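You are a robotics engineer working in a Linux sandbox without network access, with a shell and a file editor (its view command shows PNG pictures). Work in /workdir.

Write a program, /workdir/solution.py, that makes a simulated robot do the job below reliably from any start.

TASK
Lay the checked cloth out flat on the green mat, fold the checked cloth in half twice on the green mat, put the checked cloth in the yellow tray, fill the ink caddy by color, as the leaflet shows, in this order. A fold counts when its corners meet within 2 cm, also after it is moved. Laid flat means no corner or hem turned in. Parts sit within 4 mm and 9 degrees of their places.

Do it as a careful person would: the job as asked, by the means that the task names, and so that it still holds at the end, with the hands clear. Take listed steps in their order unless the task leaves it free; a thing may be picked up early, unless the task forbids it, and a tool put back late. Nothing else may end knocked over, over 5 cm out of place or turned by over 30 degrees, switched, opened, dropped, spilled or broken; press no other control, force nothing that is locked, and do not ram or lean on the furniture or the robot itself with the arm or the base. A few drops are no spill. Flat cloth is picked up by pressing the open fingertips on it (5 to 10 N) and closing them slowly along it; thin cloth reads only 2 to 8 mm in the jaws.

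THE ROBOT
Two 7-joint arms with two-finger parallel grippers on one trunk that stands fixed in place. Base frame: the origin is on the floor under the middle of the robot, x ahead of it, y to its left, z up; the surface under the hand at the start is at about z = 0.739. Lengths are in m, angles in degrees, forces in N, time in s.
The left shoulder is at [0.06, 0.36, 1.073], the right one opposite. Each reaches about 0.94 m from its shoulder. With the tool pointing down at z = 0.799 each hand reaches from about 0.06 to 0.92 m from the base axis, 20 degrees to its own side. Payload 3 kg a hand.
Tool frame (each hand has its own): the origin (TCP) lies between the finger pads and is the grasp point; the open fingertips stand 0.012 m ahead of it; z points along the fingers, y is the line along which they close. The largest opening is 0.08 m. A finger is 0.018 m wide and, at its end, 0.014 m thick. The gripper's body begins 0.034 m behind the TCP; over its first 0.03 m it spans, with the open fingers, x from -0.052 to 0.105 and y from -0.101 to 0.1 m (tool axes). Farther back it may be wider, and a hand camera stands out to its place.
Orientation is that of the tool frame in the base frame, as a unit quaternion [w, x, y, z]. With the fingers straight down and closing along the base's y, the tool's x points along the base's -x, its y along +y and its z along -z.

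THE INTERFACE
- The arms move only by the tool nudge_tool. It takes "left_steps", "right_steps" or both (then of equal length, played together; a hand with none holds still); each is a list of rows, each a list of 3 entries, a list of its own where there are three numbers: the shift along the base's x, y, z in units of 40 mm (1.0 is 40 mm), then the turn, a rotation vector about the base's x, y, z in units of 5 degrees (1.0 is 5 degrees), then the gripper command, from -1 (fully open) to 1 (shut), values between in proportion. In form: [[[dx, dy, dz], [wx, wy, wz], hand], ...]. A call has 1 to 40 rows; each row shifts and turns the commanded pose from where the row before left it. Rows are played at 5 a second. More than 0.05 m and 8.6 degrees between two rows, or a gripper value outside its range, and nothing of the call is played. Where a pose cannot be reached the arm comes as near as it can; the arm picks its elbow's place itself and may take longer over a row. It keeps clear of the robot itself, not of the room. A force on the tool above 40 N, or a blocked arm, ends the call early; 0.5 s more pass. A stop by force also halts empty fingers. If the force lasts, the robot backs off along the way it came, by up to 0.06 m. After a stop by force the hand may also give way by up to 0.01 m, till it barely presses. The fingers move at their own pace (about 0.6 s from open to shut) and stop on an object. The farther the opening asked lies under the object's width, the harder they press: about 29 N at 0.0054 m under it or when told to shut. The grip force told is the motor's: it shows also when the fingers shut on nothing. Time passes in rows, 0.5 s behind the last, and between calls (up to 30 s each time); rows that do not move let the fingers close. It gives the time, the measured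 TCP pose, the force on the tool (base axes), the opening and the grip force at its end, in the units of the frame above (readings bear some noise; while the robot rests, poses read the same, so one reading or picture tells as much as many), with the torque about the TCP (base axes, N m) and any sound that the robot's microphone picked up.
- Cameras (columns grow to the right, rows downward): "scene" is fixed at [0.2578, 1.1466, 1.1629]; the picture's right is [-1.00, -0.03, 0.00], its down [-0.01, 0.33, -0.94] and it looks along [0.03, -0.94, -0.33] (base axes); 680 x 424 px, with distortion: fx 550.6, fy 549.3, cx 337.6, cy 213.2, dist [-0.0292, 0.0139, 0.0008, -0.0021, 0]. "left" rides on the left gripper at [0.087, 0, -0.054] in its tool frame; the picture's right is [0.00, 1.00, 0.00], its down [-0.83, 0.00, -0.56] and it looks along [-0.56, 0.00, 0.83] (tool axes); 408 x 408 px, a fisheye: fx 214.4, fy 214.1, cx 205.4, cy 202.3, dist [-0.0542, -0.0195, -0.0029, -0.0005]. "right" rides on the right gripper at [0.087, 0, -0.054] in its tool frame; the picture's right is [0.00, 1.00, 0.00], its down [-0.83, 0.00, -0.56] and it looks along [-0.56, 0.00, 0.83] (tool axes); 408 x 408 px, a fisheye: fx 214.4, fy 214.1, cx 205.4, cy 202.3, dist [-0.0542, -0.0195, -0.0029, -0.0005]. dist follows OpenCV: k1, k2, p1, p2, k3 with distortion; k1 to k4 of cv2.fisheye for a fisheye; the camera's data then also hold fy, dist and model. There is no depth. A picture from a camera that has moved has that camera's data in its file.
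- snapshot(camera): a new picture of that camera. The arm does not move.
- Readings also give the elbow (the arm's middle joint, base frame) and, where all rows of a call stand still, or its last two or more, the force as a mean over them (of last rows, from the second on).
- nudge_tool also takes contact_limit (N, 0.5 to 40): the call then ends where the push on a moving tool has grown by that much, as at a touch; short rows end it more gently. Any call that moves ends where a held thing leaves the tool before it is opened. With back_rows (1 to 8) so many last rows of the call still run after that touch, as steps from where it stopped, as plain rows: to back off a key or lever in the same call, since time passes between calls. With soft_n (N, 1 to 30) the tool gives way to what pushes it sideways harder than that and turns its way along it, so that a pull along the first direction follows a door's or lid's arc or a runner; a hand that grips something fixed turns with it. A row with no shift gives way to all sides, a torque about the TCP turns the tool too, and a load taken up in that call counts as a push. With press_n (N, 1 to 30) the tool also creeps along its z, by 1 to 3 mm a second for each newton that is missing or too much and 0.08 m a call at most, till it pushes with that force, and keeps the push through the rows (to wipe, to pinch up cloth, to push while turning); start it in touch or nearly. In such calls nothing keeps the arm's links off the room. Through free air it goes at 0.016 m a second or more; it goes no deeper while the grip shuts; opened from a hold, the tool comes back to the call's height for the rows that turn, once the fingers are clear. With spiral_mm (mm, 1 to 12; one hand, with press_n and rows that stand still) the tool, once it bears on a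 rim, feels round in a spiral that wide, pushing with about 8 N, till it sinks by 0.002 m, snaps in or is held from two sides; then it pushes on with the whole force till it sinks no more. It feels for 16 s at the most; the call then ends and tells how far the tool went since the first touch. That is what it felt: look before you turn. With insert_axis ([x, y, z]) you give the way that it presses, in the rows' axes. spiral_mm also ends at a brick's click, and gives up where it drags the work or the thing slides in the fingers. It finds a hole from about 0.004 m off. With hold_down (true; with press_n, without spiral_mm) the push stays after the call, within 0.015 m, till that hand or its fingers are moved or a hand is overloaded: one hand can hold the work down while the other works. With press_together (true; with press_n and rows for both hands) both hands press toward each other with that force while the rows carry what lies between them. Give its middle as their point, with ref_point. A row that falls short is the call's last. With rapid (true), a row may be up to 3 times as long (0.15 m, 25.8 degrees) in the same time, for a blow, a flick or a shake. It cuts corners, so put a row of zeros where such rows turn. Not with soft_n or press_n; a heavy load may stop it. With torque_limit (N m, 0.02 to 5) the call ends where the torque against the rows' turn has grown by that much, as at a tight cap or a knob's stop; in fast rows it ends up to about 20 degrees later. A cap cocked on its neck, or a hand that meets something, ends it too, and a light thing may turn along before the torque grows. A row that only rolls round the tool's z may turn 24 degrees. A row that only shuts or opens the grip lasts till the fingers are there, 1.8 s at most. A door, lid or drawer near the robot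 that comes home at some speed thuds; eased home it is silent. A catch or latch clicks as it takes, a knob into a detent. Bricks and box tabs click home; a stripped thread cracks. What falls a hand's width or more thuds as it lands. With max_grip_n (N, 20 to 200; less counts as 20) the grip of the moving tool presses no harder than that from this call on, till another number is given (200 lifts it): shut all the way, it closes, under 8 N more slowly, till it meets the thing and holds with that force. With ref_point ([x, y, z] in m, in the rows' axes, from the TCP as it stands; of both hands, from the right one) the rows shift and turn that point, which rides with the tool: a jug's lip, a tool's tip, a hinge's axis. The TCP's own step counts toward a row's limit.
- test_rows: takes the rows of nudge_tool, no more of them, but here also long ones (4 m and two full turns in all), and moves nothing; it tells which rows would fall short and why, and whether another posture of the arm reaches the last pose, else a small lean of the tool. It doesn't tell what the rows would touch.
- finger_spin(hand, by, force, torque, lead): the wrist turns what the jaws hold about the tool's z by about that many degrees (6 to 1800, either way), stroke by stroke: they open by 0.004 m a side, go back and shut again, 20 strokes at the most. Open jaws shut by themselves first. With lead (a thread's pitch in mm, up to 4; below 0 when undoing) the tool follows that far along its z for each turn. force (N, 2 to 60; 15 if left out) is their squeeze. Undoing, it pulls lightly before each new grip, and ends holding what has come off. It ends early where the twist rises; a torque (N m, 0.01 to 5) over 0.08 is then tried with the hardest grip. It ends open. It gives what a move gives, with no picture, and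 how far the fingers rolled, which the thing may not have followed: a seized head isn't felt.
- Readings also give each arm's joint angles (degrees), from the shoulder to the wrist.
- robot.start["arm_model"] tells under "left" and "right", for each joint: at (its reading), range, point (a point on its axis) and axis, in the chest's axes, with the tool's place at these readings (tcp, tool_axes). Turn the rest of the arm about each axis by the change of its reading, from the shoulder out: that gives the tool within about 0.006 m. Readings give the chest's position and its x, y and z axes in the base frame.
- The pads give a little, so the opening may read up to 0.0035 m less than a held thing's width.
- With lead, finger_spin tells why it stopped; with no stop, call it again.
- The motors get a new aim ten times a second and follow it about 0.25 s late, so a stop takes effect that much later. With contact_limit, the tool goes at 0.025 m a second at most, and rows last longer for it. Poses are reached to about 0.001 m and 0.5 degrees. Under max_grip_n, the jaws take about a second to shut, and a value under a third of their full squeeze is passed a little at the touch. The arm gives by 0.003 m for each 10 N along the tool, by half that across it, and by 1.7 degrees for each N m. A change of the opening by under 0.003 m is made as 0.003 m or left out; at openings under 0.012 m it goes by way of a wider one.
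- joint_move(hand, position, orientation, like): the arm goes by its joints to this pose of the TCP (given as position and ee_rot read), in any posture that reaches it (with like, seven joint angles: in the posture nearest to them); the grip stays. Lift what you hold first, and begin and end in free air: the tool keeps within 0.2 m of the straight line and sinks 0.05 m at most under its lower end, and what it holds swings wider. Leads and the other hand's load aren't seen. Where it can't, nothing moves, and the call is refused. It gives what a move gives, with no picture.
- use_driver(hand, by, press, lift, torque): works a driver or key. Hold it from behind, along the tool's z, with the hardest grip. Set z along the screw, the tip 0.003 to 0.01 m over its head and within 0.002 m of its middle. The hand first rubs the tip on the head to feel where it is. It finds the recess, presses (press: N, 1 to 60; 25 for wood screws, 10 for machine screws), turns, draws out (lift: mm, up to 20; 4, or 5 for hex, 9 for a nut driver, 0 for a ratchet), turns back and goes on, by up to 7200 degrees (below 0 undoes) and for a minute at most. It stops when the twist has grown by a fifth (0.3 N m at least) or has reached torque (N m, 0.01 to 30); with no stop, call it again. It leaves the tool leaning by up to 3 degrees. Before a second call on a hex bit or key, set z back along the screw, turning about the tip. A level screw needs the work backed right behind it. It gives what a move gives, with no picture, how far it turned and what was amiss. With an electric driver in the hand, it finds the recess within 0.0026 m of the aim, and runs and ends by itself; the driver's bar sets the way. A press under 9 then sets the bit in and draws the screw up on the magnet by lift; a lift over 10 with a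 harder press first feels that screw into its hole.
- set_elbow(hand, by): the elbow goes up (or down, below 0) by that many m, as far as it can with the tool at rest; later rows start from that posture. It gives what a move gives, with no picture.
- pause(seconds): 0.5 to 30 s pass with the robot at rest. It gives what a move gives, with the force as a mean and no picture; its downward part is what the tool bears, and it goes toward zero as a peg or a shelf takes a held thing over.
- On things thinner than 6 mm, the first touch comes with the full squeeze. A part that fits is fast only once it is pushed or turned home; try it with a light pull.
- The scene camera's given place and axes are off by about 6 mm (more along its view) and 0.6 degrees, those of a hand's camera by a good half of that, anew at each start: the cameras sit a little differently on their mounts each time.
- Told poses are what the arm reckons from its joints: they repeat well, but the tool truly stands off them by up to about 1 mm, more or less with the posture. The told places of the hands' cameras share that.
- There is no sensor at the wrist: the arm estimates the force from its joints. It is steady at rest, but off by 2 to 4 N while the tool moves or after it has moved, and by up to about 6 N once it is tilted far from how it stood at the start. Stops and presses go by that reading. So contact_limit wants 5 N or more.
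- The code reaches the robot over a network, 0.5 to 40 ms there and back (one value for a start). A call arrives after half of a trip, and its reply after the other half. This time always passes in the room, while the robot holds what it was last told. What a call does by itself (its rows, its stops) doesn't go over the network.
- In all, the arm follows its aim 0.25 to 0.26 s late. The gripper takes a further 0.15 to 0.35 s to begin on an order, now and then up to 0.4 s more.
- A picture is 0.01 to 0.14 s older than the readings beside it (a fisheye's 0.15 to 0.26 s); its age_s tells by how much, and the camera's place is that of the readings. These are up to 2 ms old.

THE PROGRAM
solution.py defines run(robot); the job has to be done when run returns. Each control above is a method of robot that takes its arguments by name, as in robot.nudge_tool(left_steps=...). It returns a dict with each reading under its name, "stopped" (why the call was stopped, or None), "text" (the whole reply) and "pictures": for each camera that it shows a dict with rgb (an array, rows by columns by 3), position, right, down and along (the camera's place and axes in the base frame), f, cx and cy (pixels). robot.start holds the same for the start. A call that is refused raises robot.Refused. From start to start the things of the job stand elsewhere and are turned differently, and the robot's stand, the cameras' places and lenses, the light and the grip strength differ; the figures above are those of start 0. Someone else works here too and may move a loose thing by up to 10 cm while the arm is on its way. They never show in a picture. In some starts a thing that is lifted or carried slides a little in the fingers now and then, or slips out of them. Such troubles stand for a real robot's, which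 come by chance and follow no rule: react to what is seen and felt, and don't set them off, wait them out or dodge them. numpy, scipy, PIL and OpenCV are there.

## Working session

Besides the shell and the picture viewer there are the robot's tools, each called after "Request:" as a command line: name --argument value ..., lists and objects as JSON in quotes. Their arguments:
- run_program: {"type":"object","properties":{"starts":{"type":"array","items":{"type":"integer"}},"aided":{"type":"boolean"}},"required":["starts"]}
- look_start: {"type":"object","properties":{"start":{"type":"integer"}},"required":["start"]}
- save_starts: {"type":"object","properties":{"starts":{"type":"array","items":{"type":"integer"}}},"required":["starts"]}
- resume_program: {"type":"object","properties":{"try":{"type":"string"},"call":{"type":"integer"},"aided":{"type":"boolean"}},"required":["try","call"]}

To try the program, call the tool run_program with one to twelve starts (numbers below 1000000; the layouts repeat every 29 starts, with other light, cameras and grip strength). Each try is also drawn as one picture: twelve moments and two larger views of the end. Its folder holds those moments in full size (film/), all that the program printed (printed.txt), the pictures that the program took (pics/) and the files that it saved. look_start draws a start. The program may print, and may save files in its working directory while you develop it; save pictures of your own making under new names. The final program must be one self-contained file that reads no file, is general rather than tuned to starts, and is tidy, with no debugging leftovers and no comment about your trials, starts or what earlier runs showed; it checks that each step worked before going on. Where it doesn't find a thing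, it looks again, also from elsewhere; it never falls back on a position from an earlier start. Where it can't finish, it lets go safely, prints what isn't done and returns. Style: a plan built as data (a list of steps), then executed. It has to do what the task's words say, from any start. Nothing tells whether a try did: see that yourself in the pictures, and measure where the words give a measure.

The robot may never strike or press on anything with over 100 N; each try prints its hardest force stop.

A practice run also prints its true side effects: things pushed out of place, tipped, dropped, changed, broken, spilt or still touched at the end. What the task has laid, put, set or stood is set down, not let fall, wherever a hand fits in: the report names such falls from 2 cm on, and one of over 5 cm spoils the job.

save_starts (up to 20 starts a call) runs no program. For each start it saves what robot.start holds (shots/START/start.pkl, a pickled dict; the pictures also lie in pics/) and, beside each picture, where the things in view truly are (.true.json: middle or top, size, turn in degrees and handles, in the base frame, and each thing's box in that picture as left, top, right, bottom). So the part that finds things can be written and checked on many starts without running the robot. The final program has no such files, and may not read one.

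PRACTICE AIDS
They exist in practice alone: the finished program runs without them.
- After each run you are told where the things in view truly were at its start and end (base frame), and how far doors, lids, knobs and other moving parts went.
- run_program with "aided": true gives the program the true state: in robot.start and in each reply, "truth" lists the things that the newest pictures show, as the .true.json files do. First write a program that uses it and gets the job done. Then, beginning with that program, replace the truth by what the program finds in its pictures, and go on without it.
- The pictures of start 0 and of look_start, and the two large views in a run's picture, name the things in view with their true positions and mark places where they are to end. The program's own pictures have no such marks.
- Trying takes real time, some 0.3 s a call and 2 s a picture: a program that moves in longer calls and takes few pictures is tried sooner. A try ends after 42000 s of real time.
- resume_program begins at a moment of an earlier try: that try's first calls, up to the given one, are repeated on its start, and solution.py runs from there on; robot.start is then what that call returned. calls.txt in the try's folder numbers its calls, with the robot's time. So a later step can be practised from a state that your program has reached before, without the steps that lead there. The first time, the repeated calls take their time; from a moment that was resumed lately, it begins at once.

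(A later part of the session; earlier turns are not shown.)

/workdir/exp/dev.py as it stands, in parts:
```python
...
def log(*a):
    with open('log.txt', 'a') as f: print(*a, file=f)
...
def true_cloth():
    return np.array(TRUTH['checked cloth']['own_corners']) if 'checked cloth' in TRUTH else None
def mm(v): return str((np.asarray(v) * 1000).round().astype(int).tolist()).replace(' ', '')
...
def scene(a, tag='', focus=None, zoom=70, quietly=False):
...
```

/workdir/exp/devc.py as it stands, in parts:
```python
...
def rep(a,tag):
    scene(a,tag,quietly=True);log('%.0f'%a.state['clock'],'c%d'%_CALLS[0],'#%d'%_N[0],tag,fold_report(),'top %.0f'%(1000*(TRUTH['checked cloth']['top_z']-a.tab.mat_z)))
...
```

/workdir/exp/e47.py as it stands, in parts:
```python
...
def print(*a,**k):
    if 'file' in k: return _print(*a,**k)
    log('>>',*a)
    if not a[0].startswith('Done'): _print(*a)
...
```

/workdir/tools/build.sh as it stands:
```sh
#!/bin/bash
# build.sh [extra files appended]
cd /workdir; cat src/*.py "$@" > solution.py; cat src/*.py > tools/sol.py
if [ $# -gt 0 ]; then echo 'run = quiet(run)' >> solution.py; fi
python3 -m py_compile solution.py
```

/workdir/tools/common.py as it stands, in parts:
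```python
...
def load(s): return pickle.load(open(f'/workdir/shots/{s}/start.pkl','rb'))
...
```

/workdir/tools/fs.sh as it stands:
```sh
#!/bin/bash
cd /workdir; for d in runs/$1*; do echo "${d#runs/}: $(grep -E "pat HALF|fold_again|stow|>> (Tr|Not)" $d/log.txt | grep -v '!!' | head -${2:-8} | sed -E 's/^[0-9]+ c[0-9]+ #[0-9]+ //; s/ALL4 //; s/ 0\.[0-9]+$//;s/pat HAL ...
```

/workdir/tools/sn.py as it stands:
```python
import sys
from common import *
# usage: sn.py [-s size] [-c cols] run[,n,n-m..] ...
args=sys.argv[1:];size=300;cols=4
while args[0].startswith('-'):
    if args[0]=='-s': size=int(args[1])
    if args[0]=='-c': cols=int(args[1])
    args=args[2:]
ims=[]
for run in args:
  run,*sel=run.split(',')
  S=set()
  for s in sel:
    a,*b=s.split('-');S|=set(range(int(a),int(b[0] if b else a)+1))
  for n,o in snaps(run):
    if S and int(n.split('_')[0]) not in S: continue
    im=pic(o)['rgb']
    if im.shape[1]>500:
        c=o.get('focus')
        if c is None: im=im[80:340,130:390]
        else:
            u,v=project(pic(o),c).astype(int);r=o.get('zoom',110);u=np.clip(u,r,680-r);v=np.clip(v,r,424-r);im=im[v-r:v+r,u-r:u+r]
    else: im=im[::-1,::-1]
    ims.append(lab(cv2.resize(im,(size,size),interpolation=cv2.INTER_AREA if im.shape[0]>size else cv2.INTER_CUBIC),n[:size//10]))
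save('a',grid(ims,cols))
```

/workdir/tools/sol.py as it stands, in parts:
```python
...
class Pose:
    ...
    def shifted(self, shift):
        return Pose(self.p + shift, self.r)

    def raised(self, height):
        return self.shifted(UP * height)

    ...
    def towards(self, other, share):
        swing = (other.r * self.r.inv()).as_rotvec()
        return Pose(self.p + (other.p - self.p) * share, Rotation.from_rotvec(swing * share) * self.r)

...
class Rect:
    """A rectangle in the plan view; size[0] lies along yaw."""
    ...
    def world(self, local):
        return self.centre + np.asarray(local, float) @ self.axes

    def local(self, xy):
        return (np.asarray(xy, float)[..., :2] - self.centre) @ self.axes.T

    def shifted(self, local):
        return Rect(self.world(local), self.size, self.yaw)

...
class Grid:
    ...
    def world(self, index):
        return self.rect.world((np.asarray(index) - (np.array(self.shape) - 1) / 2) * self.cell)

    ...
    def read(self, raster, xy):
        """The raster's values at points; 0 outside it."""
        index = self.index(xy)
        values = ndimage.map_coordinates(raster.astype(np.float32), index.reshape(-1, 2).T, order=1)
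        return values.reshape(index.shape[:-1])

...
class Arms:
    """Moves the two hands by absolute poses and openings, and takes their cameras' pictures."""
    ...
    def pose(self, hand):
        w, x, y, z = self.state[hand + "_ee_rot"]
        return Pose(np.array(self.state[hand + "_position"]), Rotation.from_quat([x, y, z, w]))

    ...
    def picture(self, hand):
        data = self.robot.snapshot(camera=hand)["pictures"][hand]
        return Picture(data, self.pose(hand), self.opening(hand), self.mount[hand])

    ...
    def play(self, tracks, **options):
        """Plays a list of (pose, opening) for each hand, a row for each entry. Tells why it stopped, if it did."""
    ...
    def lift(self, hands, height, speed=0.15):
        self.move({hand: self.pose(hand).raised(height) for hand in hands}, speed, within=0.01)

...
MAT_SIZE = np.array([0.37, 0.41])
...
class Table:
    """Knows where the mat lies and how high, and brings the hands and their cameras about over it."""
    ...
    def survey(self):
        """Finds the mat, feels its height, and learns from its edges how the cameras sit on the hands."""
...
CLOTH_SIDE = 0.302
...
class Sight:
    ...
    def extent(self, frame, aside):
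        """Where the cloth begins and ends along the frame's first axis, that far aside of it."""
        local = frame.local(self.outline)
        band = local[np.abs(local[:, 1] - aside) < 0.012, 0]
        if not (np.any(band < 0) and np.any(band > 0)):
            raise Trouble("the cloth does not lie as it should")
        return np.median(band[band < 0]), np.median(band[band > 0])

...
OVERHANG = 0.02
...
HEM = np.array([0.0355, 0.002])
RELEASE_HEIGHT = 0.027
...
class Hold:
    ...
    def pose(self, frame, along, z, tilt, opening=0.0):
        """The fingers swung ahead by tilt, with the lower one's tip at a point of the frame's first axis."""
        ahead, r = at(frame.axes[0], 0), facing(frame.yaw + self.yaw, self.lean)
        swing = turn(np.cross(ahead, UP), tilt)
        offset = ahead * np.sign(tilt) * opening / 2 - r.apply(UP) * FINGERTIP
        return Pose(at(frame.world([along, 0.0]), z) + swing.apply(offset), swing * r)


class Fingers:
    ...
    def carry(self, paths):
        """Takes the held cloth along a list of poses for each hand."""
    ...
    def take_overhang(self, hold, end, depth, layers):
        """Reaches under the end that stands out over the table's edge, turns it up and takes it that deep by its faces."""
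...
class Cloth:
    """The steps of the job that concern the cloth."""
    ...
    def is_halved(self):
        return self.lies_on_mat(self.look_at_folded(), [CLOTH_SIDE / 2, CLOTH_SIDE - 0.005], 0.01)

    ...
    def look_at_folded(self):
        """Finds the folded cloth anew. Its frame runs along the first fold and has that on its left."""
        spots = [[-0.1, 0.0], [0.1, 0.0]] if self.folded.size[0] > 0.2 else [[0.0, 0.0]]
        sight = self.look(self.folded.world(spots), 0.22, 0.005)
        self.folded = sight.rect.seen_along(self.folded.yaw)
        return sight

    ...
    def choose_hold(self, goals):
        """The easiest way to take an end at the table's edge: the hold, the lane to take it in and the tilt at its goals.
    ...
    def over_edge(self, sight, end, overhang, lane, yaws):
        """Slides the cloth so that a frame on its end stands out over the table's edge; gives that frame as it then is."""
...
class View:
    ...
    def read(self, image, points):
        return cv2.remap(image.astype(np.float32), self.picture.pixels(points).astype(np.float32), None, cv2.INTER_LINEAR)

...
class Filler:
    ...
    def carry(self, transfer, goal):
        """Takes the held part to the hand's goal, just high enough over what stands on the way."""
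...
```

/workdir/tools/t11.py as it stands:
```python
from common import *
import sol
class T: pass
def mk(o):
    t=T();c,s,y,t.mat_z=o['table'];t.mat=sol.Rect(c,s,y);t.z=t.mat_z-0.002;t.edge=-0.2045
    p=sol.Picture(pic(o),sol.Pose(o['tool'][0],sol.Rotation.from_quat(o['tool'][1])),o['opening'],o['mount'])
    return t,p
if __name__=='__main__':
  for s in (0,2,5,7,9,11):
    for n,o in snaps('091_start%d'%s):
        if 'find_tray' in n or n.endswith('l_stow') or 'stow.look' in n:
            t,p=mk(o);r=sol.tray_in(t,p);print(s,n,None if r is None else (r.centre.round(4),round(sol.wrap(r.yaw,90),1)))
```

View /workdir/v/a.png

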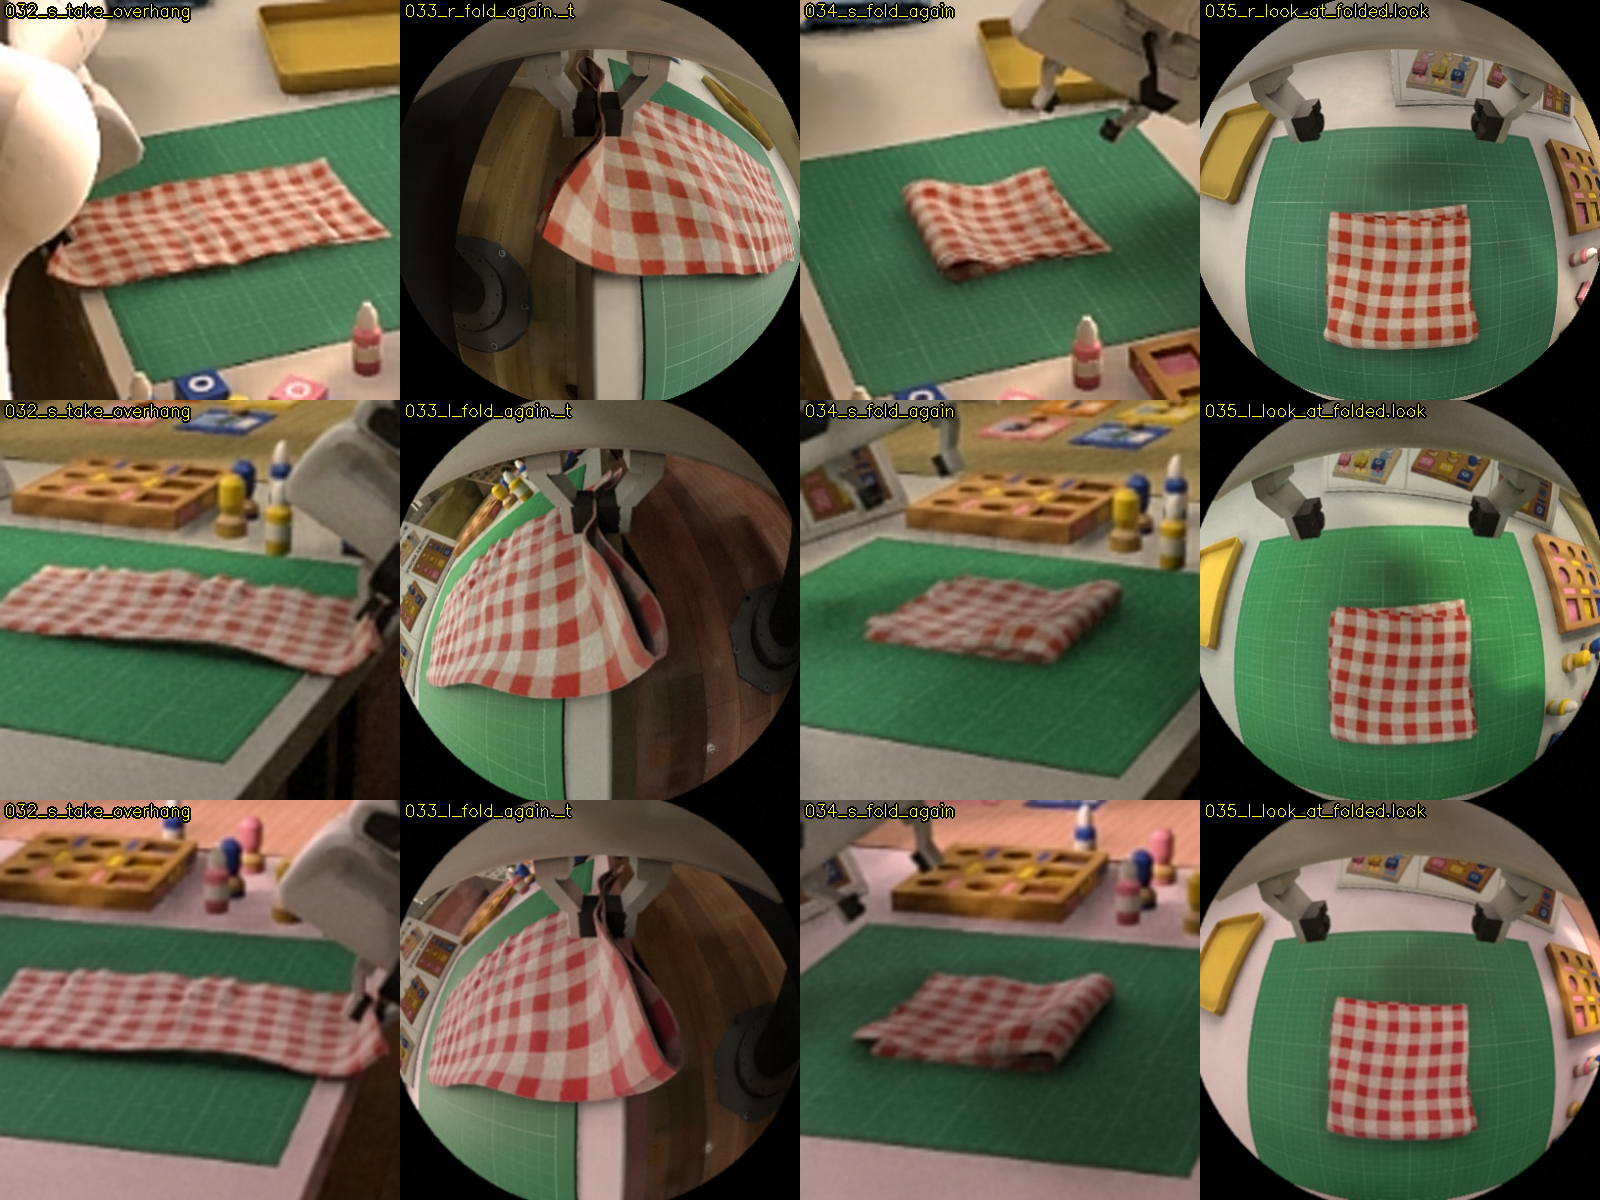

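```bash
cd /workdir; for d in runs/09[89]* runs/10[0-2]*; do echo "${d#runs/} $(grep -E '^V|held ALL4|released ALL4' $d/log.txt | sed -E 's/^[0-9]+ c[0-9]+ #[0-9]+ //; s/ALL4 //; s/ top [0-9]+//;s/\],\[/ /g' | head -3| paste -sd'|' | cut -c1-200)"; done | grep held
```

```text
(no output)
```

```bash
cd /workdir; for d in runs/09[89]* runs/10[0-2]*; do echo "${d#runs/} $(grep -E '^V|held|released' $d/log.txt | sed -E 's/^[0-9]+ c[0-9]+ #[0-9]+ //; s/ALL4 //; s/ top [0-9]+//;s/\],\[/ /g' | head -3| paste -sd'|' | cut -c1-200)"; done | grep released; grep -l held runs/*/log.txt | cut -c6-8 | uniq -c
```

```text
100_start0 V (4, 0, -25, 1)|released HALF [[8,2,-2 -5,-4,-1]]|held2 36 [[2,0,-1 15,4,-28 18,-8,-30]]
100_start1 V (4, 0, -5, 1)|released HALF [[8,5,-2 -4,-5,-1]]|held2 38 [[3,-1,-1 9,-7,-30 13,-16,-32]]
100_start10 V (4, 0, -5, 2)|released HALF [[7,4,-2 -3,-3,-1]]|held2 37 [[3,-1,-1 11,0,-31 13,-10,-33]]
100_start12 V (0, 4, -25, 1)|released HALF [[8,-5,-2 -19,45,1]]
100_start13 V (4, 4, -5, 2)|released HALF [[8,6,-3 -2,-5,-1]]|held2 42 [[15,3,-12 5,-3,-35 12,-12,-38]]
100_start17 V (4, 0, -25, 2)|released HALF [[7,4,-2 -3,-3,-1]]|held2 55 [[5,-4,-3 23,-10,-40 30,-19,-42]]
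100_start2 V (0, 4, -25, 2)|released HALF [[7,3,-1 -1,-1,-1]]|held2 74 [[12,-6,3 58,-8,-36 62,-17,-37]]
100_start21 V (0, 4, -5, 2)|released HALF [[6,3,-2 -1,-2,-1]]|held2 46 [[10,3,0 20,-3,-37 23,-10,-39]]
100_start24 V (4, 4, -25, 2)|released HALF [[7,8,-2 -4,-3,0]]|held2 48 [[18,0,-9 17,-4,-37 25,-12,-39]]
100_start3 V (4, 4, -5, 1)|released HALF [[9,2,-2 -3,-2,-1]]|held2 43 [[15,1,-10 8,-6,-37 11,-15,-39]]
100_start7 V (4, 4, -25, 1)|released HALF [[4,7,-2 12,8,0]]|held2 56 [[0,13,11 21,-5,-29 30,-10,-31]]
100_start8 V (0, 4, -5, 1)|released HALF [[4,12,-2 12,8,-1]]|held2 31 [[10,12,5 -1,0,-19 11,-5,-21]]
101_start0 V A|released HALF [[8,1,-2 -6,-4,-1]]|held2 43 [[1,1,1 16,-1,-34 19,-13,-36]] x503
101_start1 V A|released HALF [[9,3,-2 -5,-9,-2]]|held2 60 [[33,6,-1 35,-14,-39 37,-23,-41]] x570
101_start10 V A|released HALF [[8,0,-2 -6,-4,0]]|held2 54 [[17,-2,-1 29,-5,-43 28,-15,-44]] x576
101_start12 V C|released HALF [[8,4,-2 -4,-3,-1]]|held2 48 [[5,-6,-5 14,-6,-40 19,-14,-42]] x605
101_start21 V C|released HALF [[8,1,-2 -3,-3,-1]]|held2 48 [[8,1,-1 12,0,-42 14,-12,-44]] x744
101_start3 V B|released HALF [[7,2,-2 -4,-2,-1]]|held2 57 [[5,-4,0 28,-1,-45 30,-8,-47]] x766
101_start7 V B|released HALF [[7,3,-2 -3,-1,-1]]|held2 48 [[1,1,6 17,-1,-34 22,-11,-36]] x788
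101_start8 V C|released HALF [[8,4,-2 -2,-2,-1]]|held2 48 [[2,-2,-2 15,0,-42 18,-9,-44]] x565
102_start0 released HALF [[9,1,-2 -5,-3,-1]]|held2 50 [[1,-1,-1 31,9,-38 30,-5,-40]] x504|released 18 [[3,2,-1 14,10,-6 13,-4,-8]] x504
102_start1 released HALF [[8,4,-2 -4,-5,-1]]|held2 52 [[6,-1,-11 23,0,-42 27,-8,-44]] x573|released 18 [[3,2,-2 10,-1,-5 14,-9,-7]] x573
102_start10 released HALF [[6,3,-2 -3,-1,-1]]|held2 42 [[3,3,0 22,10,-32 25,-1,-34]] x585|released 13 [[4,6,0 5,11,-5 8,0,-7]] x585
102_start12 released HALF [[8,3,-2 -5,-5,-2]]|held2 49 [[8,-1,-15 21,2,-39 25,-6,-41]] x606|released 13 [[3,2,-3 5,1,-5 9,-7,-7]] x606
102_start21 released HALF [[6,4,-2 -4,-2,-1]]|held2 60 [[3,-2,-2 31,5,-47 34,-5,-49]] x754|released 10 [[4,1,-1 1,8,-5 4,-1,-7]] x754
102_start3 released HALF [[9,3,-2 -5,-4,-1]]|held2 66 [[13,-2,-8 37,4,-50 41,-4,-52]] x771|released 10 [[3,1,-1 4,7,-4 7,-2,-6]] x770
102_start7 released HALF [[7,3,-2 -3,-1,-1]]|held2 54 [[3,1,2 33,6,-39 35,-4,-41]] x790|released 19 [[6,3,-1 14,8,-6 17,-2,-8]] x790
102_start8 released HALF [[7,4,-2 -4,-3,-1]]|held2 51 [[5,-1,-7 25,9,-41 28,1,-43]] x570|released 17 [[3,1,-1 11,12,-5 14,4,-7]] x570
      1 015
      1 020
      1 022
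      1 026
      1 030
      1 034
      1 035
      1 039
      1 040
      3 051
      1 054
      1 055
      5 062
      2 063
      1 065
      1 067
      2 093
      1 094
      1 096
     11 100
      8 101
      8 102
```

```bash
cd /workdir; for d in runs/10[0-2]*; do echo "${d#runs/} $(grep -E '^V|released ALL4|pat ALL4|down ALL4|smooth' $d/log.txt | sed -E 's/^[0-9]+ c[0-9]+ #[0-9]+ //; s/ALL4 //; s/ x[0-9]+//;s/\],\[/ /g' | head -4| paste -sd'|' | cut -c1-200)"; done | grep released
```

```text
100_start0 V (4, 0, -25, 1)|released 12 [[1,2,-2 2,9,-7 5,-2,-9]] top 29|pat 14 [[2,3,-2 4,11,-7 7,-1,-9]] top 22 0.27|released 16 [[6,1,-2 15,-4,-4 9,-1,-11]] top 27
100_start1 V (4, 0, -5, 1)|released 50 [[4,1,5 -12,-9,-38 -8,-18,-40]] top 79
100_start10 V (4, 0, -5, 2)|released 12 [[4,3,-1 4,5,-6 7,-5,-8]] top 28|pat 13 [[5,4,-2 7,8,-7 9,-3,-9]] top 29 0.26|released 14 [[6,-3,-2 11,-6,-7 1,-9,-9]] top 27
100_start13 V (4, 4, -5, 2)|released 20 [[5,4,-4 -15,-2,-5 -8,-10,-7]] top 22|pat 19 [[7,6,-5 -11,2,-5 -4,-6,-7]] top 16 0.28|released 20 [[8,-12,-6 7,5,-6 -3,4,-8]] top 30
100_start17 V (4, 0, -25, 2)|released 17 [[6,5,-2 -8,0,-7 -2,-8,-9]] top 25|pat 16 [[8,7,-2 -5,3,-6 0,-5,-8]] top 20 0.27|released 16 [[3,-10,-1 4,5,-8 -2,0,-10]] top 33
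100_start2 V (0, 4, -25, 2)|released 19 [[2,0,-1 -17,1,-4 -13,-8,-5]] top 26|pat 19 [[3,1,-1 -16,2,-4 -13,-7,-5]] top 18 0.28|released 18 [[2,-3,-1 6,14,-4 2,11,-5]] top 29
100_start21 V (0, 4, -5, 2)|released 15 [[8,5,-2 -5,3,-6 -2,-5,-8]] top 27|pat 18 [[13,12,-2 1,9,-6 4,2,-8]] top 28 0.28|released 17 [[11,-13,1 11,-5,-6 6,-8,-8]] top 30
100_start24 V (4, 4, -25, 2)|released 14 [[7,6,-3 -7,6,-6 1,-3,-7]] top 24|pat 15 [[8,7,-3 -7,8,-5 0,-1,-7]] top 18 0.28|released 21 [[10,-18,-2 15,-1,-4 12,-10,-5]] top 31
100_start3 V (4, 4, -5, 1)|released 21 [[5,3,-2 -13,-2,-4 -11,-10,-6]] top 21|pat 19 [[6,5,-1 -9,2,-4 -7,-7,-6]] top 17 0.28|released 17 [[5,-7,-3 6,7,-6 0,9,-7]] top 27
100_start7 V (4, 4, -25, 1)|released 25 [[16,17,-2 1,0,-11 9,-4,-13]] top 27|pat 25 [[16,19,-3 0,3,-11 9,-1,-13]] top 19 0.27|released 23 [[18,-13,3 6,1,-9 1,-11,-11]] top 23
100_start8 V (0, 4, -5, 1)|released 25 [[13,14,-2 -9,3,-5 3,-2,-7]] top 26|pat 25 [[15,12,-1 -8,4,-5 4,-2,-7]] top 21 0.28
101_start0 V A|released 13 [[6,4,-2 -2,6,-7 1,-6,-9]] top 28|pat 15 [[9,8,-5 1,12,-9 5,0,-11]] top 21 0.27|released 16 [[10,-2,-3 13,3,-9 6,3,-10]] top 26
101_start1 V A|released 25 [[5,0,-1 -14,-9,-4 -11,-18,-6]] top 25|pat 24 [[5,0,-1 -12,-8,-4 -11,-17,-6]] top 21 0.28|released 22 [[2,-8,-3 -6,12,-4 -10,8,-6]] top 34
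101_start10 V A|released 15 [[6,-2,-3 -5,-1,-8 -6,-10,-10]] top 27|pat 16 [[9,1,-3 -4,1,-7 -3,-7,-9]] top 17 0.28|released 13 [[-1,-10,-5 5,-1,-10 -4,0,-12]] top 22
101_start12 V C|released 22 [[4,-2,-2 -17,-8,-4 -12,-16,-6]] top 33|pat 24 [[4,-2,-2 -17,-7,-4 -16,-14,-6]] top 28 0.27|released 26 [[0,-3,-3 -5,15,-1 -10,21,2]] top 26
101_start21 V C|released 20 [[4,4,-1 -14,4,-5 -12,-6,-7]] top 26|pat 23 [[2,2,0 -18,4,-4 -18,-7,-6]] top 17 0.29|released 20 [[4,-2,-1 6,14,-5 -3,16,-7]] top 23
101_start3 V B|released 20 [[4,-1,-1 -15,1,-4 -13,-7,-6]] top 23|pat 21 [[4,0,-1 -15,3,-4 -16,-5,-6]] top 16 0.29
101_start7 V B|released 15 [[11,7,-2 2,4,-7 6,-6,-9]] top 30|pat 18 [[14,10,-2 4,8,-7 10,-1,-9]] top 27 0.28|released 17 [[9,-14,-1 10,-6,-6 -1,-9,-8]] top 35
101_start8 V C|released 15 [[2,2,-1 -12,6,-5 -9,-3,-7]] top 27|pat 17 [[1,2,-2 -15,7,-5 -15,-2,-7]] top 17 0.29|released 18 [[2,-2,-1 7,15,-4 1,14,-6]] top 27
102_start0 released 18 [[3,2,-1 14,10,-6 13,-4,-8]] top 29|released 21 [[5,-1,-2 13,-15,-5 5,-6,-8]] top 30
102_start1 released 18 [[3,2,-2 10,-1,-5 14,-9,-7]] top 31|released 18 [[3,-5,-1 1,-13,-4 -4,-17,-6]] top 31
102_start10 released 13 [[4,6,0 5,11,-5 8,0,-7]] top 30|released 14 [[6,-4,-1 12,-6,-6 2,-11,-8]] top 31
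102_start12 released 13 [[3,2,-3 5,1,-5 9,-7,-7]] top 27|released 11 [[2,-2,-2 2,-6,-4 -4,-9,-6]] top 28
102_start21 released 10 [[4,1,-1 1,8,-5 4,-1,-7]] top 27|released 14 [[2,-2,-1 11,-5,-6 3,-9,-8]] top 29
102_start3 released 10 [[3,1,-1 4,7,-4 7,-2,-6]] top 27|released 11 [[0,-4,-1 7,-6,-4 1,-9,-6]] top 28
102_start7 released 19 [[6,3,-1 14,8,-6 17,-2,-8]] top 29|released 20 [[4,-6,-1 10,-16,-7 -1,-17,-9]] top 30
102_start8 released 17 [[3,1,-1 11,12,-5 14,4,-7]] top 29|released 20 [[1,-3,-1 14,-13,-4 3,-15,-7]] top 26
```

```bash
cd /workdir; cat exp/e53.py; sed -n 88,95p runs/104_start125/calls.txt | cut -c1-120; cat > exp/e55.py <<'E'
def cz(t,tag):
    scene(t.arms,tag,quietly=True,zoom=60);c=true_cloth();log('#%d'%_N[0],tag,mm(np.c_[t.mat.local(c),c[:,2]-t.mat_z]))
def fold_again(self):
        table, fingers, aside = self.table, self.fingers, -0.005
        z = table.mat_z + RELEASE_HEIGHT
        hold, lane, tilt = self.choose_hold(lambda hold, end: {
            tilt: [hold.pose(end, CLOTH_SIDE + 0.02, z, tilt, 0.04)] for tilt in (-34, -26, -18, -10, -2)})
        sight = self.look_at_folded()
        hind, front = sight.extent(self.folded, aside)
        end = self.over_edge(sight, self.folded.shifted([hind, aside]), OVERHANG, lane, (90, -90))
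        fingers.take_overhang(hold, end, OVERHANG + 0.001, 2)
        hand, goal = hold.hand, end.shifted([front - hind, 0.0] - HEM)
        start, laid = self.arms.pose(hand), hold.pose(goal, 0.0, z, tilt)
        fingers.carry({hand: [start.towards(laid, share).raised(0.09 * np.sin(np.pi * share))
                              for share in np.sin(np.linspace(0.1, np.pi / 2, 28)) ** 2]})
        cz(table,'held');self.arms.picture(hand)
        for os_ in np.array_split(np.linspace(0.012, 0.06, 11),3):
            self.arms.play({hand: [(hold.pose(goal, opening, z, tilt, opening), opening) for opening in os_.repeat(2)]})
            cz(table,'open');self.arms.picture(hand)
        self.arms.lift([hand], 0.05)
        rep(self.arms,'released')
def run(robot):
    a=Arms(robot);t=Table(a);t.survey();c=Cloth(t);mat=t.mat
    lane = Rect(mat.world(c.HOME + [np.clip(0.565 - mat.centre[0], -0.015, 0.065), 0.0]), MAT_SIZE, mat.yaw)
    c.folded = Rect(lane.world([-0.03, 0.0]), np.array([1.0, 0.5]) * CLOTH_SIDE, lane.yaw + 90)
    c.is_halved();fold_again(c)
E
tools/build.sh exp/dev.py exp/devc.py exp/e55.py
```

```text
def run(robot):
    a=Arms(robot);t=Table(a);t.survey();c=Cloth(t)
    c.square_up(c.look_at_mat());hrep(t,'squared')
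    c.fold_once();c.fold_again();c.stow()
88 138.7 s nudge_tool
89 147.0 s nudge_tool
90 147.0 s snapshot
91 148.7 s nudge_tool
92 150.3 s nudge_tool
93 150.3 s snapshot
94 152.2 s nudge_tool
95 152.2 s snapshot
```

Request:
resume_program --try "104_start125" --call 90 --aided true

```text
start 125: the program ran to its end; ended at 201 s after 44 calls; force stops 0; side effects: none; picture: runs/105_start125/film.png
truly, at the start (base frame, m): checked cloth middle [0.47, 0.434, 0.748], its own corners [[0.359, 0.582, 0.684], [0.361, 0.284, 0.698], [0.622, 0.301, 0.751], [0.596, 0.592, 0.78]], 84% lying open; green mat top [0.583, 0.126, 0.75], turned -89.0 degrees; yellow tray top [0.675, 0.472, 0.752], turned -92.0 degrees; pink ink cube middle [0.425, -0.186, 0.758], turned -110.0 degrees; pink dauber middle [0.496, -0.255, 0.774], turned -93.0 degrees; pink ink refill middle [0.486, -0.195, 0.778], turned -4.0 degrees; yellow ink cube middle [0.438, -0.264, 0.758], turned 162.0 degrees; yellow dauber middle [0.559, -0.132, 0.774], turned -91.0 degrees; yellow ink refill middle [0.503, -0.094, 0.778], turned 106.0 degrees; blue ink cube middle [0.435, -0.12, 0.758], turned 167.0 degrees; blue dauber middle [0.567, -0.188, 0.774], turned 41.0 degrees; blue ink refill middle [0.551, -0.246, 0.778], turned -86.0 degrees; oak ink caddy middle [0.683, -0.198, 0.759], turned -89.0 degrees; yellow tray middle [0.675, 0.472, 0.762], turned -92.0 degrees; ink caddy leaflet middle [0.921, 0.01, 0.88], turned -100.0 degrees; folded blue baby t-shirt middle [0.572, 0.72, 0.776]
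truly, at the end (base frame, m): checked cloth middle [0.579, 0.102, 0.754], its own corners [[0.656, 0.03, 0.751], [0.65, 0.03, 0.757], [0.648, 0.031, 0.755], [0.651, 0.036, 0.752]], 27% lying open; green mat top [0.583, 0.126, 0.75], turned -89.0 degrees; yellow tray top [0.675, 0.472, 0.752], turned -92.0 degrees; pink ink cube middle [0.425, -0.186, 0.758], turned -110.0 degrees; pink dauber middle [0.496, -0.255, 0.774], turned -93.0 degrees; pink ink refill middle [0.486, -0.195, 0.778], turned -4.0 degrees; yellow ink cube middle [0.438, -0.264, 0.758], turned 162.0 degrees; yellow dauber middle [0.559, -0.132, 0.774], turned -91.0 degrees; yellow ink refill middle [0.503, -0.094, 0.778], turned 106.0 degrees; blue ink cube middle [0.435, -0.12, 0.758], turned 167.0 degrees; blue dauber middle [0.567, -0.188, 0.774], turned 41.0 degrees; blue ink refill middle [0.551, -0.246, 0.778], turned -86.0 degrees; ink caddy leaflet middle [0.921, 0.01, 0.88], turned -100.0 degrees; oak ink caddy middle [0.683, -0.198, 0.759], turned -89.0 degrees; yellow tray middle [0.675, 0.472, 0.762], turned -92.0 degrees
```

```bash
cd /workdir; cat runs/105*/log.txt | cut -c1-150; grep -E "carry|fold_again" runs/104_start125/moves.txt | grep -E "^(19|20)" | cut -c1-260; grep -E "carry|fold_again" runs/105_start125/moves.txt | grep -E "^(19|20)" | cut -c1-260; cd tools; python3 sn.py -s 400 -c 4 105_start125,9,11,13,15 105_start125,10,12,14,16
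```

```text
   sight [1, 2] at [-61,30] size [148,293] yaw -0.1 area 0.48 gaps [1,5,1,5]
   hold left -90 0 -0.03 -26
   sight [3, 4] at [-60,31] size [148,294] yaw -0.0 area 0.49 gaps [1,5,1,6]
169 c16 #5 slide HALF [[4,-6,-1],[-8,5,-8]] top 12 0.51
   sight [6] at [-61,-24] size [249,148] yaw 1.5 area 0.41 gaps [4,3,4,1]
   follow [-3,5] 1.7
187 c29 #7 take_overhang 2.8 HALF [[4,-6,-1],[-6,6,3]] top 32 0.5
   tilt 30
#9 held [[73,-96,2],[49,-92,44],[48,-96,33],[69,-90,3]]
#11 open [[73,-96,2],[66,-94,14],[65,-94,12],[68,-90,3]]
#13 open [[73,-96,2],[67,-96,8],[65,-95,6],[68,-90,3]]
#15 open [[73,-96,2],[67,-96,8],[65,-95,6],[68,-90,3]]
201 c44 #17 released ALL4 9 [[-2,1,-2],[1,6,-5],[6,0,-6]] x656 top 23
193.6 263 attempt._w.fold_again.carry {} ('left', 28, array([0.6161, 0.0968, 0.7879]), array([0.6162, 0.0968, 0.7882]), '0.3', 0.0025, 37.6, [-1.6, -0.9, -0.8], [-0.9, 52.1, 29.2, 87.9, -13.2, 69.1, -58.7]) []
198.5 269 execute.attempt._w.fold_again {} ('left', 22, array([0.6491, 0.0973, 0.801 ]), array([0.649 , 0.0969, 0.801 ]), '0.7', 0.0598, 0.1, [1.0, -2.1, -1.5], [1.3, 56.4, 28.1, 76.7, -13.3, 76.5, -59.8]) []
199.8 270 fold_again.lift.move.glide {} ('left', 4, array([0.649 , 0.0969, 0.851 ]), array([0.6489, 0.0971, 0.8515]), '0.3', 0.0598, 0.1, [-1.2, -2.9, 0.0], [0.3, 51.3, 29.3, 78.0, -11.9, 79.9, -59.6]) []
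193.5 201 _w.run.fold_again.carry {} ('left', 28, array([0.6175, 0.0977, 0.7879]), array([0.6173, 0.0979, 0.7881]), '0.1', 0.0028, 37.7, [-1.7, -1.1, -0.4], [-1.3, 52.5, 29.5, 87.5, -13.4, 69.5, -57.9]) []
195.7 207 <module>._w.run.fold_again {} ('left', 8, array([0.632 , 0.0982, 0.7937]), array([0.6326, 0.098 , 0.7935]), '0.3', 0.0267, 0.1, [-0.7, -0.7, -1.6], [-0.7, 54.2, 29.2, 83.0, -13.3, 72.3, -58.6]) []
197.9 211 <module>._w.run.fold_again {} ('left', 8, array([0.6426, 0.0986, 0.7979]), array([0.6427, 0.0991, 0.7976]), '0.3', 0.0458, 0.0, [-0.2, -1.7, -0.1], [-0.1, 55.3, 29.0, 79.9, -13.3, 74.2, -59.1]) []
199.7 214 <module>._w.run.fold_again {} ('left', 6, array([0.6505, 0.0988, 0.801 ]), array([0.6497, 0.0987, 0.8012]), '0.5', 0.0598, 0.0, [-0.2, -2.6, -0.3], [0.7, 56.0, 28.5, 77.5, -13.7, 75.6, -58.9]) []
201.1 215 fold_again.lift.move.glide {} ('left', 4, array([0.6497, 0.0987, 0.8512]), array([0.6494, 0.0985, 0.8511]), '0.0', 0.0598, 0.1, [0.6, 0.0, 0.6], [-0.2, 51.2, 29.7, 78.4, -12.2, 79.5, -58.7]) []
```

View /workdir/v/a.png

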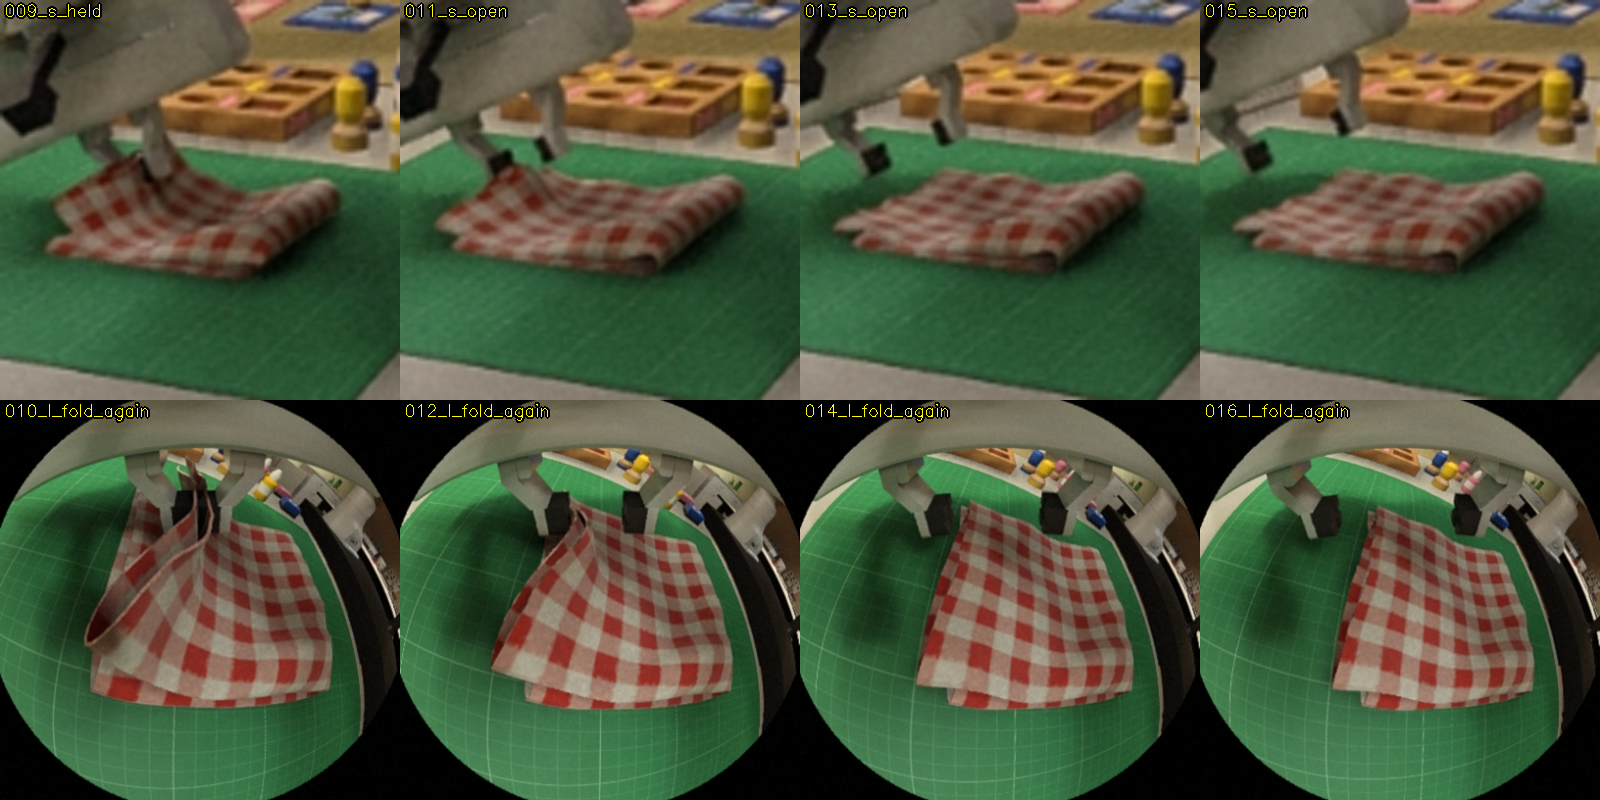

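```bash
cd /workdir; cat tools/common.py | head -50; cat tools/z3.py; for d in runs/104*; do grep -B4 -A1 "fold_again ALL4" $d/log.txt | grep -v tilt | sed -E 's/^[0-9]+ c[0-9]+ #[0-9]+ //; s/gaps.*//;s/HALF [^ ]*//;s/sight .[0-9]*.//;s/area.*//' | paste -sd' ' | tr -s ' '; done
```

```text
import pickle,json,numpy as np,cv2
def load(s): return pickle.load(open(f'/workdir/shots/{s}/start.pkl','rb'))
def truth(s):
    out={}
    for c in ('scene','left','right'):
        for t in json.load(open(f'/workdir/shots/{s}/pics/000_{c}.true.json'))['things']:
            out.setdefault(t['name'],{}).update({k:v for k,v in t.items() if k!='box'})
    return out
def save(n,im): cv2.imwrite('/workdir/v/'+n+'.png',im[...,::-1] if im.ndim==3 else im)
def grid(ims,nc):
    h=max(i.shape[0] for i in ims);w=max(i.shape[1] for i in ims)
    nr=-(-len(ims)//nc);G=np.zeros((nr*h,nc*w,3),np.uint8)
    for k,i in enumerate(ims):
        if i.ndim==2:i=np.dstack([i]*3)
        G[k//nc*h:k//nc*h+i.shape[0],k%nc*w:k%nc*w+i.shape[1]]=i
    return G
def lab(im,t):
    im=np.ascontiguousarray(im).copy();cv2.putText(im,str(t),(4,16),0,0.55,(0,0,0),3);cv2.putText(im,str(t),(4,16),0,0.55,(255,255,0),1);return im
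import glob,os
def snaps(run):
    return [(os.path.basename(f)[4:-4],pickle.load(open(f,'rb'))) for f in sorted(glob.glob(f'/workdir/runs/{run}'+('' if 'start' in run else '*')+f'/snap*.pkl'))]
def pic(o): return list(o['pictures'].values())[0]
def project(p,P):
    d=np.asarray(P,float)-p['position'];x=d@np.array(p['right']);y=d@np.array(p['down']);z=d@np.array(p['along'])
    k=p['dist']
    if p['model']=='fisheye':
        r=np.hypot(x,y)+1e-12;t=np.arctan2(r,z);td=t*(1+k[0]*t**2+k[1]*t**4+k[2]*t**6+k[3]*t**8);td=np.where(t>1.35,9,td)
        u=x/r*td;v=y/r*td
    else:
        z=np.maximum(z,1e-3);a=x/z;b=y/z;r2=a*a+b*b;f=1+k[0]*r2+k[1]*r2**2
        u=a*f+2*k[2]*a*b+k[3]*(r2+2*a*a);v=b*f+k[2]*(r2+2*b*b)+2*k[3]*a*b
    return np.stack([p['cx']+p['f']*u,p['cy']+p['fy']*v],-1)
def plane(p,c,ex,ey,w,h,res):
    a=(np.arange(int(w/res))*res-w/2);b=(np.arange(int(h/res))*res-h/2)
    P=np.array(c)+a[None,:,None]*np.array(ex)+b[:,None,None]*np.array(ey)
    uv=project(p,P).astype(np.float32)
    return cv2.remap(p['rgb'],uv[...,0],uv[...,1],cv2.INTER_CUBIC)
def top(p,c,w,h,res): return plane(p,c,[0,-1,0],[-1,0,0],w,h,res)
import sys,re
from common import *
from t11 import mk
import sol
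ims=[]
for a in sys.argv[1:]:
  run,*sel=a.split(',')
  l=[l for l in open('../runs/%s/moves.txt'%run) if 'fold_once._w.pinch {' in l][0]
  G=[np.array([float(v) for v in x.split(',')]) for x in re.findall(r'array\(\[(.*?)\]',l)]
  for n,o in snaps(run):
    if n.split('_')[0].lstrip('0') not in sel: continue
    t,p=mk(o);g=sol.Grid(t.mat,0.0007)
    rgb,_=sol.plan_view([p],g,t.mat_z+0.002);im=np.ascontiguousarray(rgb.astype(np.uint8))
    for k,c in enumerate(G):
        i=g.index(c);cv2.circle(im,(int(i[1]),int(i[0])),3,[(0,0,255),(0,0,0)][k%2],-1)
    ims.append(lab(np.ascontiguousarray(im[::-1,::-1]),run+' '+n[:20]))
save('a',grid(ims,3))
 at [-55,6] size [260,153] yaw 1.0 follow [-1,3] 0.9 take_overhang 2.7 top 32 0.5 fold_again ALL4 9 [[4,1,-1],[3,4,-5],[4,-5,-7]] x505 top 26 0.27 at [-1,6] size [153,151] yaw 0.1 
 at [-56,-86] size [259,150] yaw 1.2 follow [2,1] 1.0 take_overhang 2.7 top 29 0.5 fold_again ALL4 11 [[1,2,-2],[5,4,-5],[8,-4,-7]] x577 top 23 0.26 at [-2,-86] size [148,147] yaw 0.2 
 at [-59,95] size [253,151] yaw 2.0 follow [1,4] 1.5 take_overhang 3.0 top 35 0.51 fold_again ALL4 10 [[5,2,-1],[-5,5,-4],[1,-3,-6]] x722 top 23 0.27 at [0,96] size [153,148] yaw 0.3 
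 at [-58,-28] size [256,152] yaw 1.8 follow [-1,0] 1.5 take_overhang 2.8 top 31 0.51 fold_again ALL4 8 [[3,0,-2],[-3,2,-5],[2,-3,-7]] x768 top 24 0.27 at [-3,-28] size [152,148] yaw 0.1 
 at [-61,6] size [248,150] yaw 0.7 follow [-2,2] -0.5 take_overhang 2.7 top 30 0.49 fold_again ALL4 21 [[2,1,-1],[15,8,-5],[19,-2,-7]] x519 top 27 0.25 at [-13,5] size [149,150] yaw 1.2 

 at [-57,6] size [257,151] yaw 1.1 follow [1,3] 0.9 take_overhang 2.7 top 31 0.51 fold_again ALL4 9 [[2,3,-1],[1,7,-5],[5,0,-7]] x571 top 23 0.26 at [1,7] size [151,149] yaw -1.5 
 at [-61,-23] size [248,148] yaw 0.8 follow [-2,3] 0.7 take_overhang 2.5 top 29 0.5 fold_again ALL4 24 [[-2,0,-2],[18,8,-5],[22,1,-6]] x657 top 20 0.26 at [-10,-25] size [149,148] yaw 1.3 
 at [-58,-84] size [254,151] yaw 0.1 follow [0,1] -0.4 take_overhang 2.9 top 35 0.51 fold_again ALL4 10 [[4,2,-3],[-3,4,-5],[0,-5,-7]] x583 top 23 0.27 at [0,-84] size [152,147] yaw -1.8 
 at [-57,5] size [258,151] yaw 1.1 follow [1,3] 0.9 take_overhang 3.0 top 34 0.51 fold_again ALL4 10 [[3,5,-1],[3,7,-4],[6,-2,-6]] x635 top 23 0.27 at [-4,7] size [152,148] yaw -0.4 
 at [-58,-54] size [254,149] yaw 0.3 follow [-2,1] 0.0 take_overhang 3.2 top 35 0.51 fold_again ALL4 10 [[3,3,-1],[-3,8,-5],[-1,-2,-7]] x605 top 24 0.27 at [0,-55] size [150,148] yaw -1.4 
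 at [-57,7] size [256,152] yaw 0.9 follow [-1,3] 0.5 take_overhang 3.1 top 33 0.52 fold_again ALL4 9 [[5,5,0],[3,6,-4],[6,-3,-6]] x632 top 24 0.26 at [-6,7] size [150,151] yaw -0.4 
```

```bash
cd /workdir/tools; cat t11.py | head -20; cat > z4.py <<'E'
import sys,re,glob
from common import *
import sol
def corners(o): return np.array([t for t in o['truth'] if t['name']=='checked cloth'][0]['own_corners'])
for d in sorted(sum([glob.glob('../runs/%s*'%a) for a in sys.argv[1:]],[])):
    try:
        S=sorted(glob.glob(d+'/snap*'))
        tk=[f for f in S if 's_take_overhang' in f][0]
        fa=[f for f in S if ('s_fold_again' in f or 's_released' in f) and f>tk][0]
        sl=[f for f in S if 's_slide' in f and f<tk][-1]
        c,s,y,z=pickle.load(open([f for f in S if 'over_edge' in f][0],'rb'))['table'];mat=sol.Rect(c,s,y)
        L=open(d+'/moves.txt').readlines()
        k=[i for i,l in enumerate(L) if re.search(r'fold_again\S*carry',l)][0]
        P=lambda l: mat.local(np.array([float(v) for v in re.findall(r'array\(\[(.*?)\]',l)[1].split(',')]))*1000
        g,g0=P(L[k]),P(L[k-1])
        A,B,C=[corners(pickle.load(open(f,'rb'))) for f in (sl,tk,fa)]
        zB=(B[:,2]-z)*1000
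        A,B,C=[mat.local(x)*1000 for x in (A,B,C)]
        print(d[8:].ljust(13),'take %.0f goal %.0f'%(g0[0],g[0]),'before',A[:,0].round(),'taken',B[1:3,0].round(),zB[1:3].round(),'after',C[:,0].round(),'top-goal %.0f'%(C[1:3,0].mean()-g[0]),'bot-top %.0f'%(C[[0,3],0].mean()-C[1:3,0].mean()),re.findall(r'hold (.*)',open(d+'/log.txt').read())[0])
    except Exception as e: print(d,repr(e))
E
python3 z4.py 102 104
```

```text
from common import *
import sol
class T: pass
def mk(o):
    t=T();c,s,y,t.mat_z=o['table'];t.mat=sol.Rect(c,s,y);t.z=t.mat_z-0.002;t.edge=-0.2045
    p=sol.Picture(pic(o),sol.Pose(o['tool'][0],sol.Rotation.from_quat(o['tool'][1])),o['opening'],o['mount'])
    return t,p
if __name__=='__main__':
  for s in (0,2,5,7,9,11):
    for n,o in snaps('091_start%d'%s):
        if 'find_tray' in n or n.endswith('l_stow') or 'stow.look' in n:
            t,p=mk(o);r=sol.tray_in(t,p);print(s,n,None if r is None else (r.centre.round(4),round(sol.wrap(r.yaw,90),1)))
102_start0    take -210 goal 36 before [  80. -222. -220.   77.] taken [-225. -223.] [23. 25.] after [71. 58. 61. 72.] top-goal 24 bot-top 12 right 90 0 0.00 -34
102_start1    take -211 goal 33 before [  80. -221. -218.   76.] taken [-228. -226.] [19. 20.] after [72. 59. 62. 69.] top-goal 27 bot-top 10 left -90 0 -0.09 -34
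102_start10   take -209 goal 37 before [  82. -221. -221.   77.] taken [-226. -225.] [19. 26.] after [73. 65. 70. 70.] top-goal 30 bot-top 4 left -90 0 -0.09 -34
102_start12   take -211 goal 34 before [  78. -223. -220.   73.] taken [-230. -228.] [17. 18.] after [71. 61. 64. 66.] top-goal 29 bot-top 6 left -90 0 -0.06 -34
102_start21   take -211 goal 30 before [  81. -221. -220.   77.] taken [-226. -225.] [20. 22.] after [73. 69. 73. 70.] top-goal 41 bot-top 0 right 90 0 -0.03 -2
102_start3    take -208 goal 29 before [  78. -223. -219.   75.] taken [-226. -224.] [19. 21.] after [74. 67. 70. 71.] top-goal 40 bot-top 4 right 90 0 -0.03 -10
102_start7    take -209 goal 34 before [  85. -218. -218.   82.] taken [-225. -226.] [15. 19.] after [76. 59. 64. 73.] top-goal 28 bot-top 13 right 90 0 -0.06 -2
102_start8    take -208 goal 39 before [  82. -220. -218.   78.] taken [-225. -224.] [20. 21.] after [75. 61. 64. 72.] top-goal 23 bot-top 11 left -90 0 0.00 -34
104_start116  take -208 goal 46 before [  81. -220. -218.   77.] taken [-225. -222.] [21. 23.] after [73. 69. 73. 71.] top-goal 25 bot-top 2 right 90 0 0.00 -34
104_start117  take -206 goal 45 before [  82. -220. -215.   78.] taken [-223. -219.] [20. 19.] after [76. 69. 70. 74.] top-goal 25 bot-top 6 left -90 0 -0.09 -34
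104_start118  take -211 goal 36 before [  75. -224. -223.   70.] taken [-228. -229.] [18. 20.] after [72. 72. 77. 67.] top-goal 38 bot-top -5 left -90 0 0.09 -18
104_start119  take -211 goal 37 before [  79. -222. -220.   73.] taken [-228. -226.] [21. 20.] after [72. 69. 72. 66.] top-goal 34 bot-top -2 right 90 0 -0.03 -10
104_start121  take -211 goal 35 before [  72. -228. -226.   68.] taken [-228. -226.] [24. 25.] after [70. 51. 53. 66.] top-goal 17 bot-top 16 right 90 0 0.00 -34
../runs/104_start123 IndexError('list index out of range')
104_start124  take -208 goal 44 before [  81. -221. -217.   77.] taken [-225. -222.] [17. 18.] after [76. 71. 73. 72.] top-goal 28 bot-top 2 left -90 0 0.00 -34
104_start125  take -213 goal 33 before [  74. -224. -216.   70.] taken [-228. -219.] [11. 12.] after [74. 52. 50. 70.] top-goal 18 bot-top 21 left -90 0 -0.03 -26
104_start126  take -210 goal 41 before [  75. -224. -222.   73.] taken [-232. -231.] [14. 15.] after [70. 70. 74. 68.] top-goal 31 bot-top -4 left -90 0 -0.09 -34
104_start127  take -209 goal 42 before [  80. -221. -217.   77.] taken [-227. -224.] [16. 19.] after [74. 68. 71. 71.] top-goal 28 bot-top 3 left -90 0 0.00 -34
104_start128  take -210 goal 42 before [  77. -225. -222.   74.] taken [-230. -229.] [22. 24.] after [69. 70. 73. 66.] top-goal 29 bot-top -4 left -90 0 -0.06 -34
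104_start130  take -211 goal 40 before [  77. -223. -221.   74.] taken [-230. -229.] [18. 20.] after [70. 64. 69. 67.] top-goal 26 bot-top 2 left -90 0 0.00 -34
```

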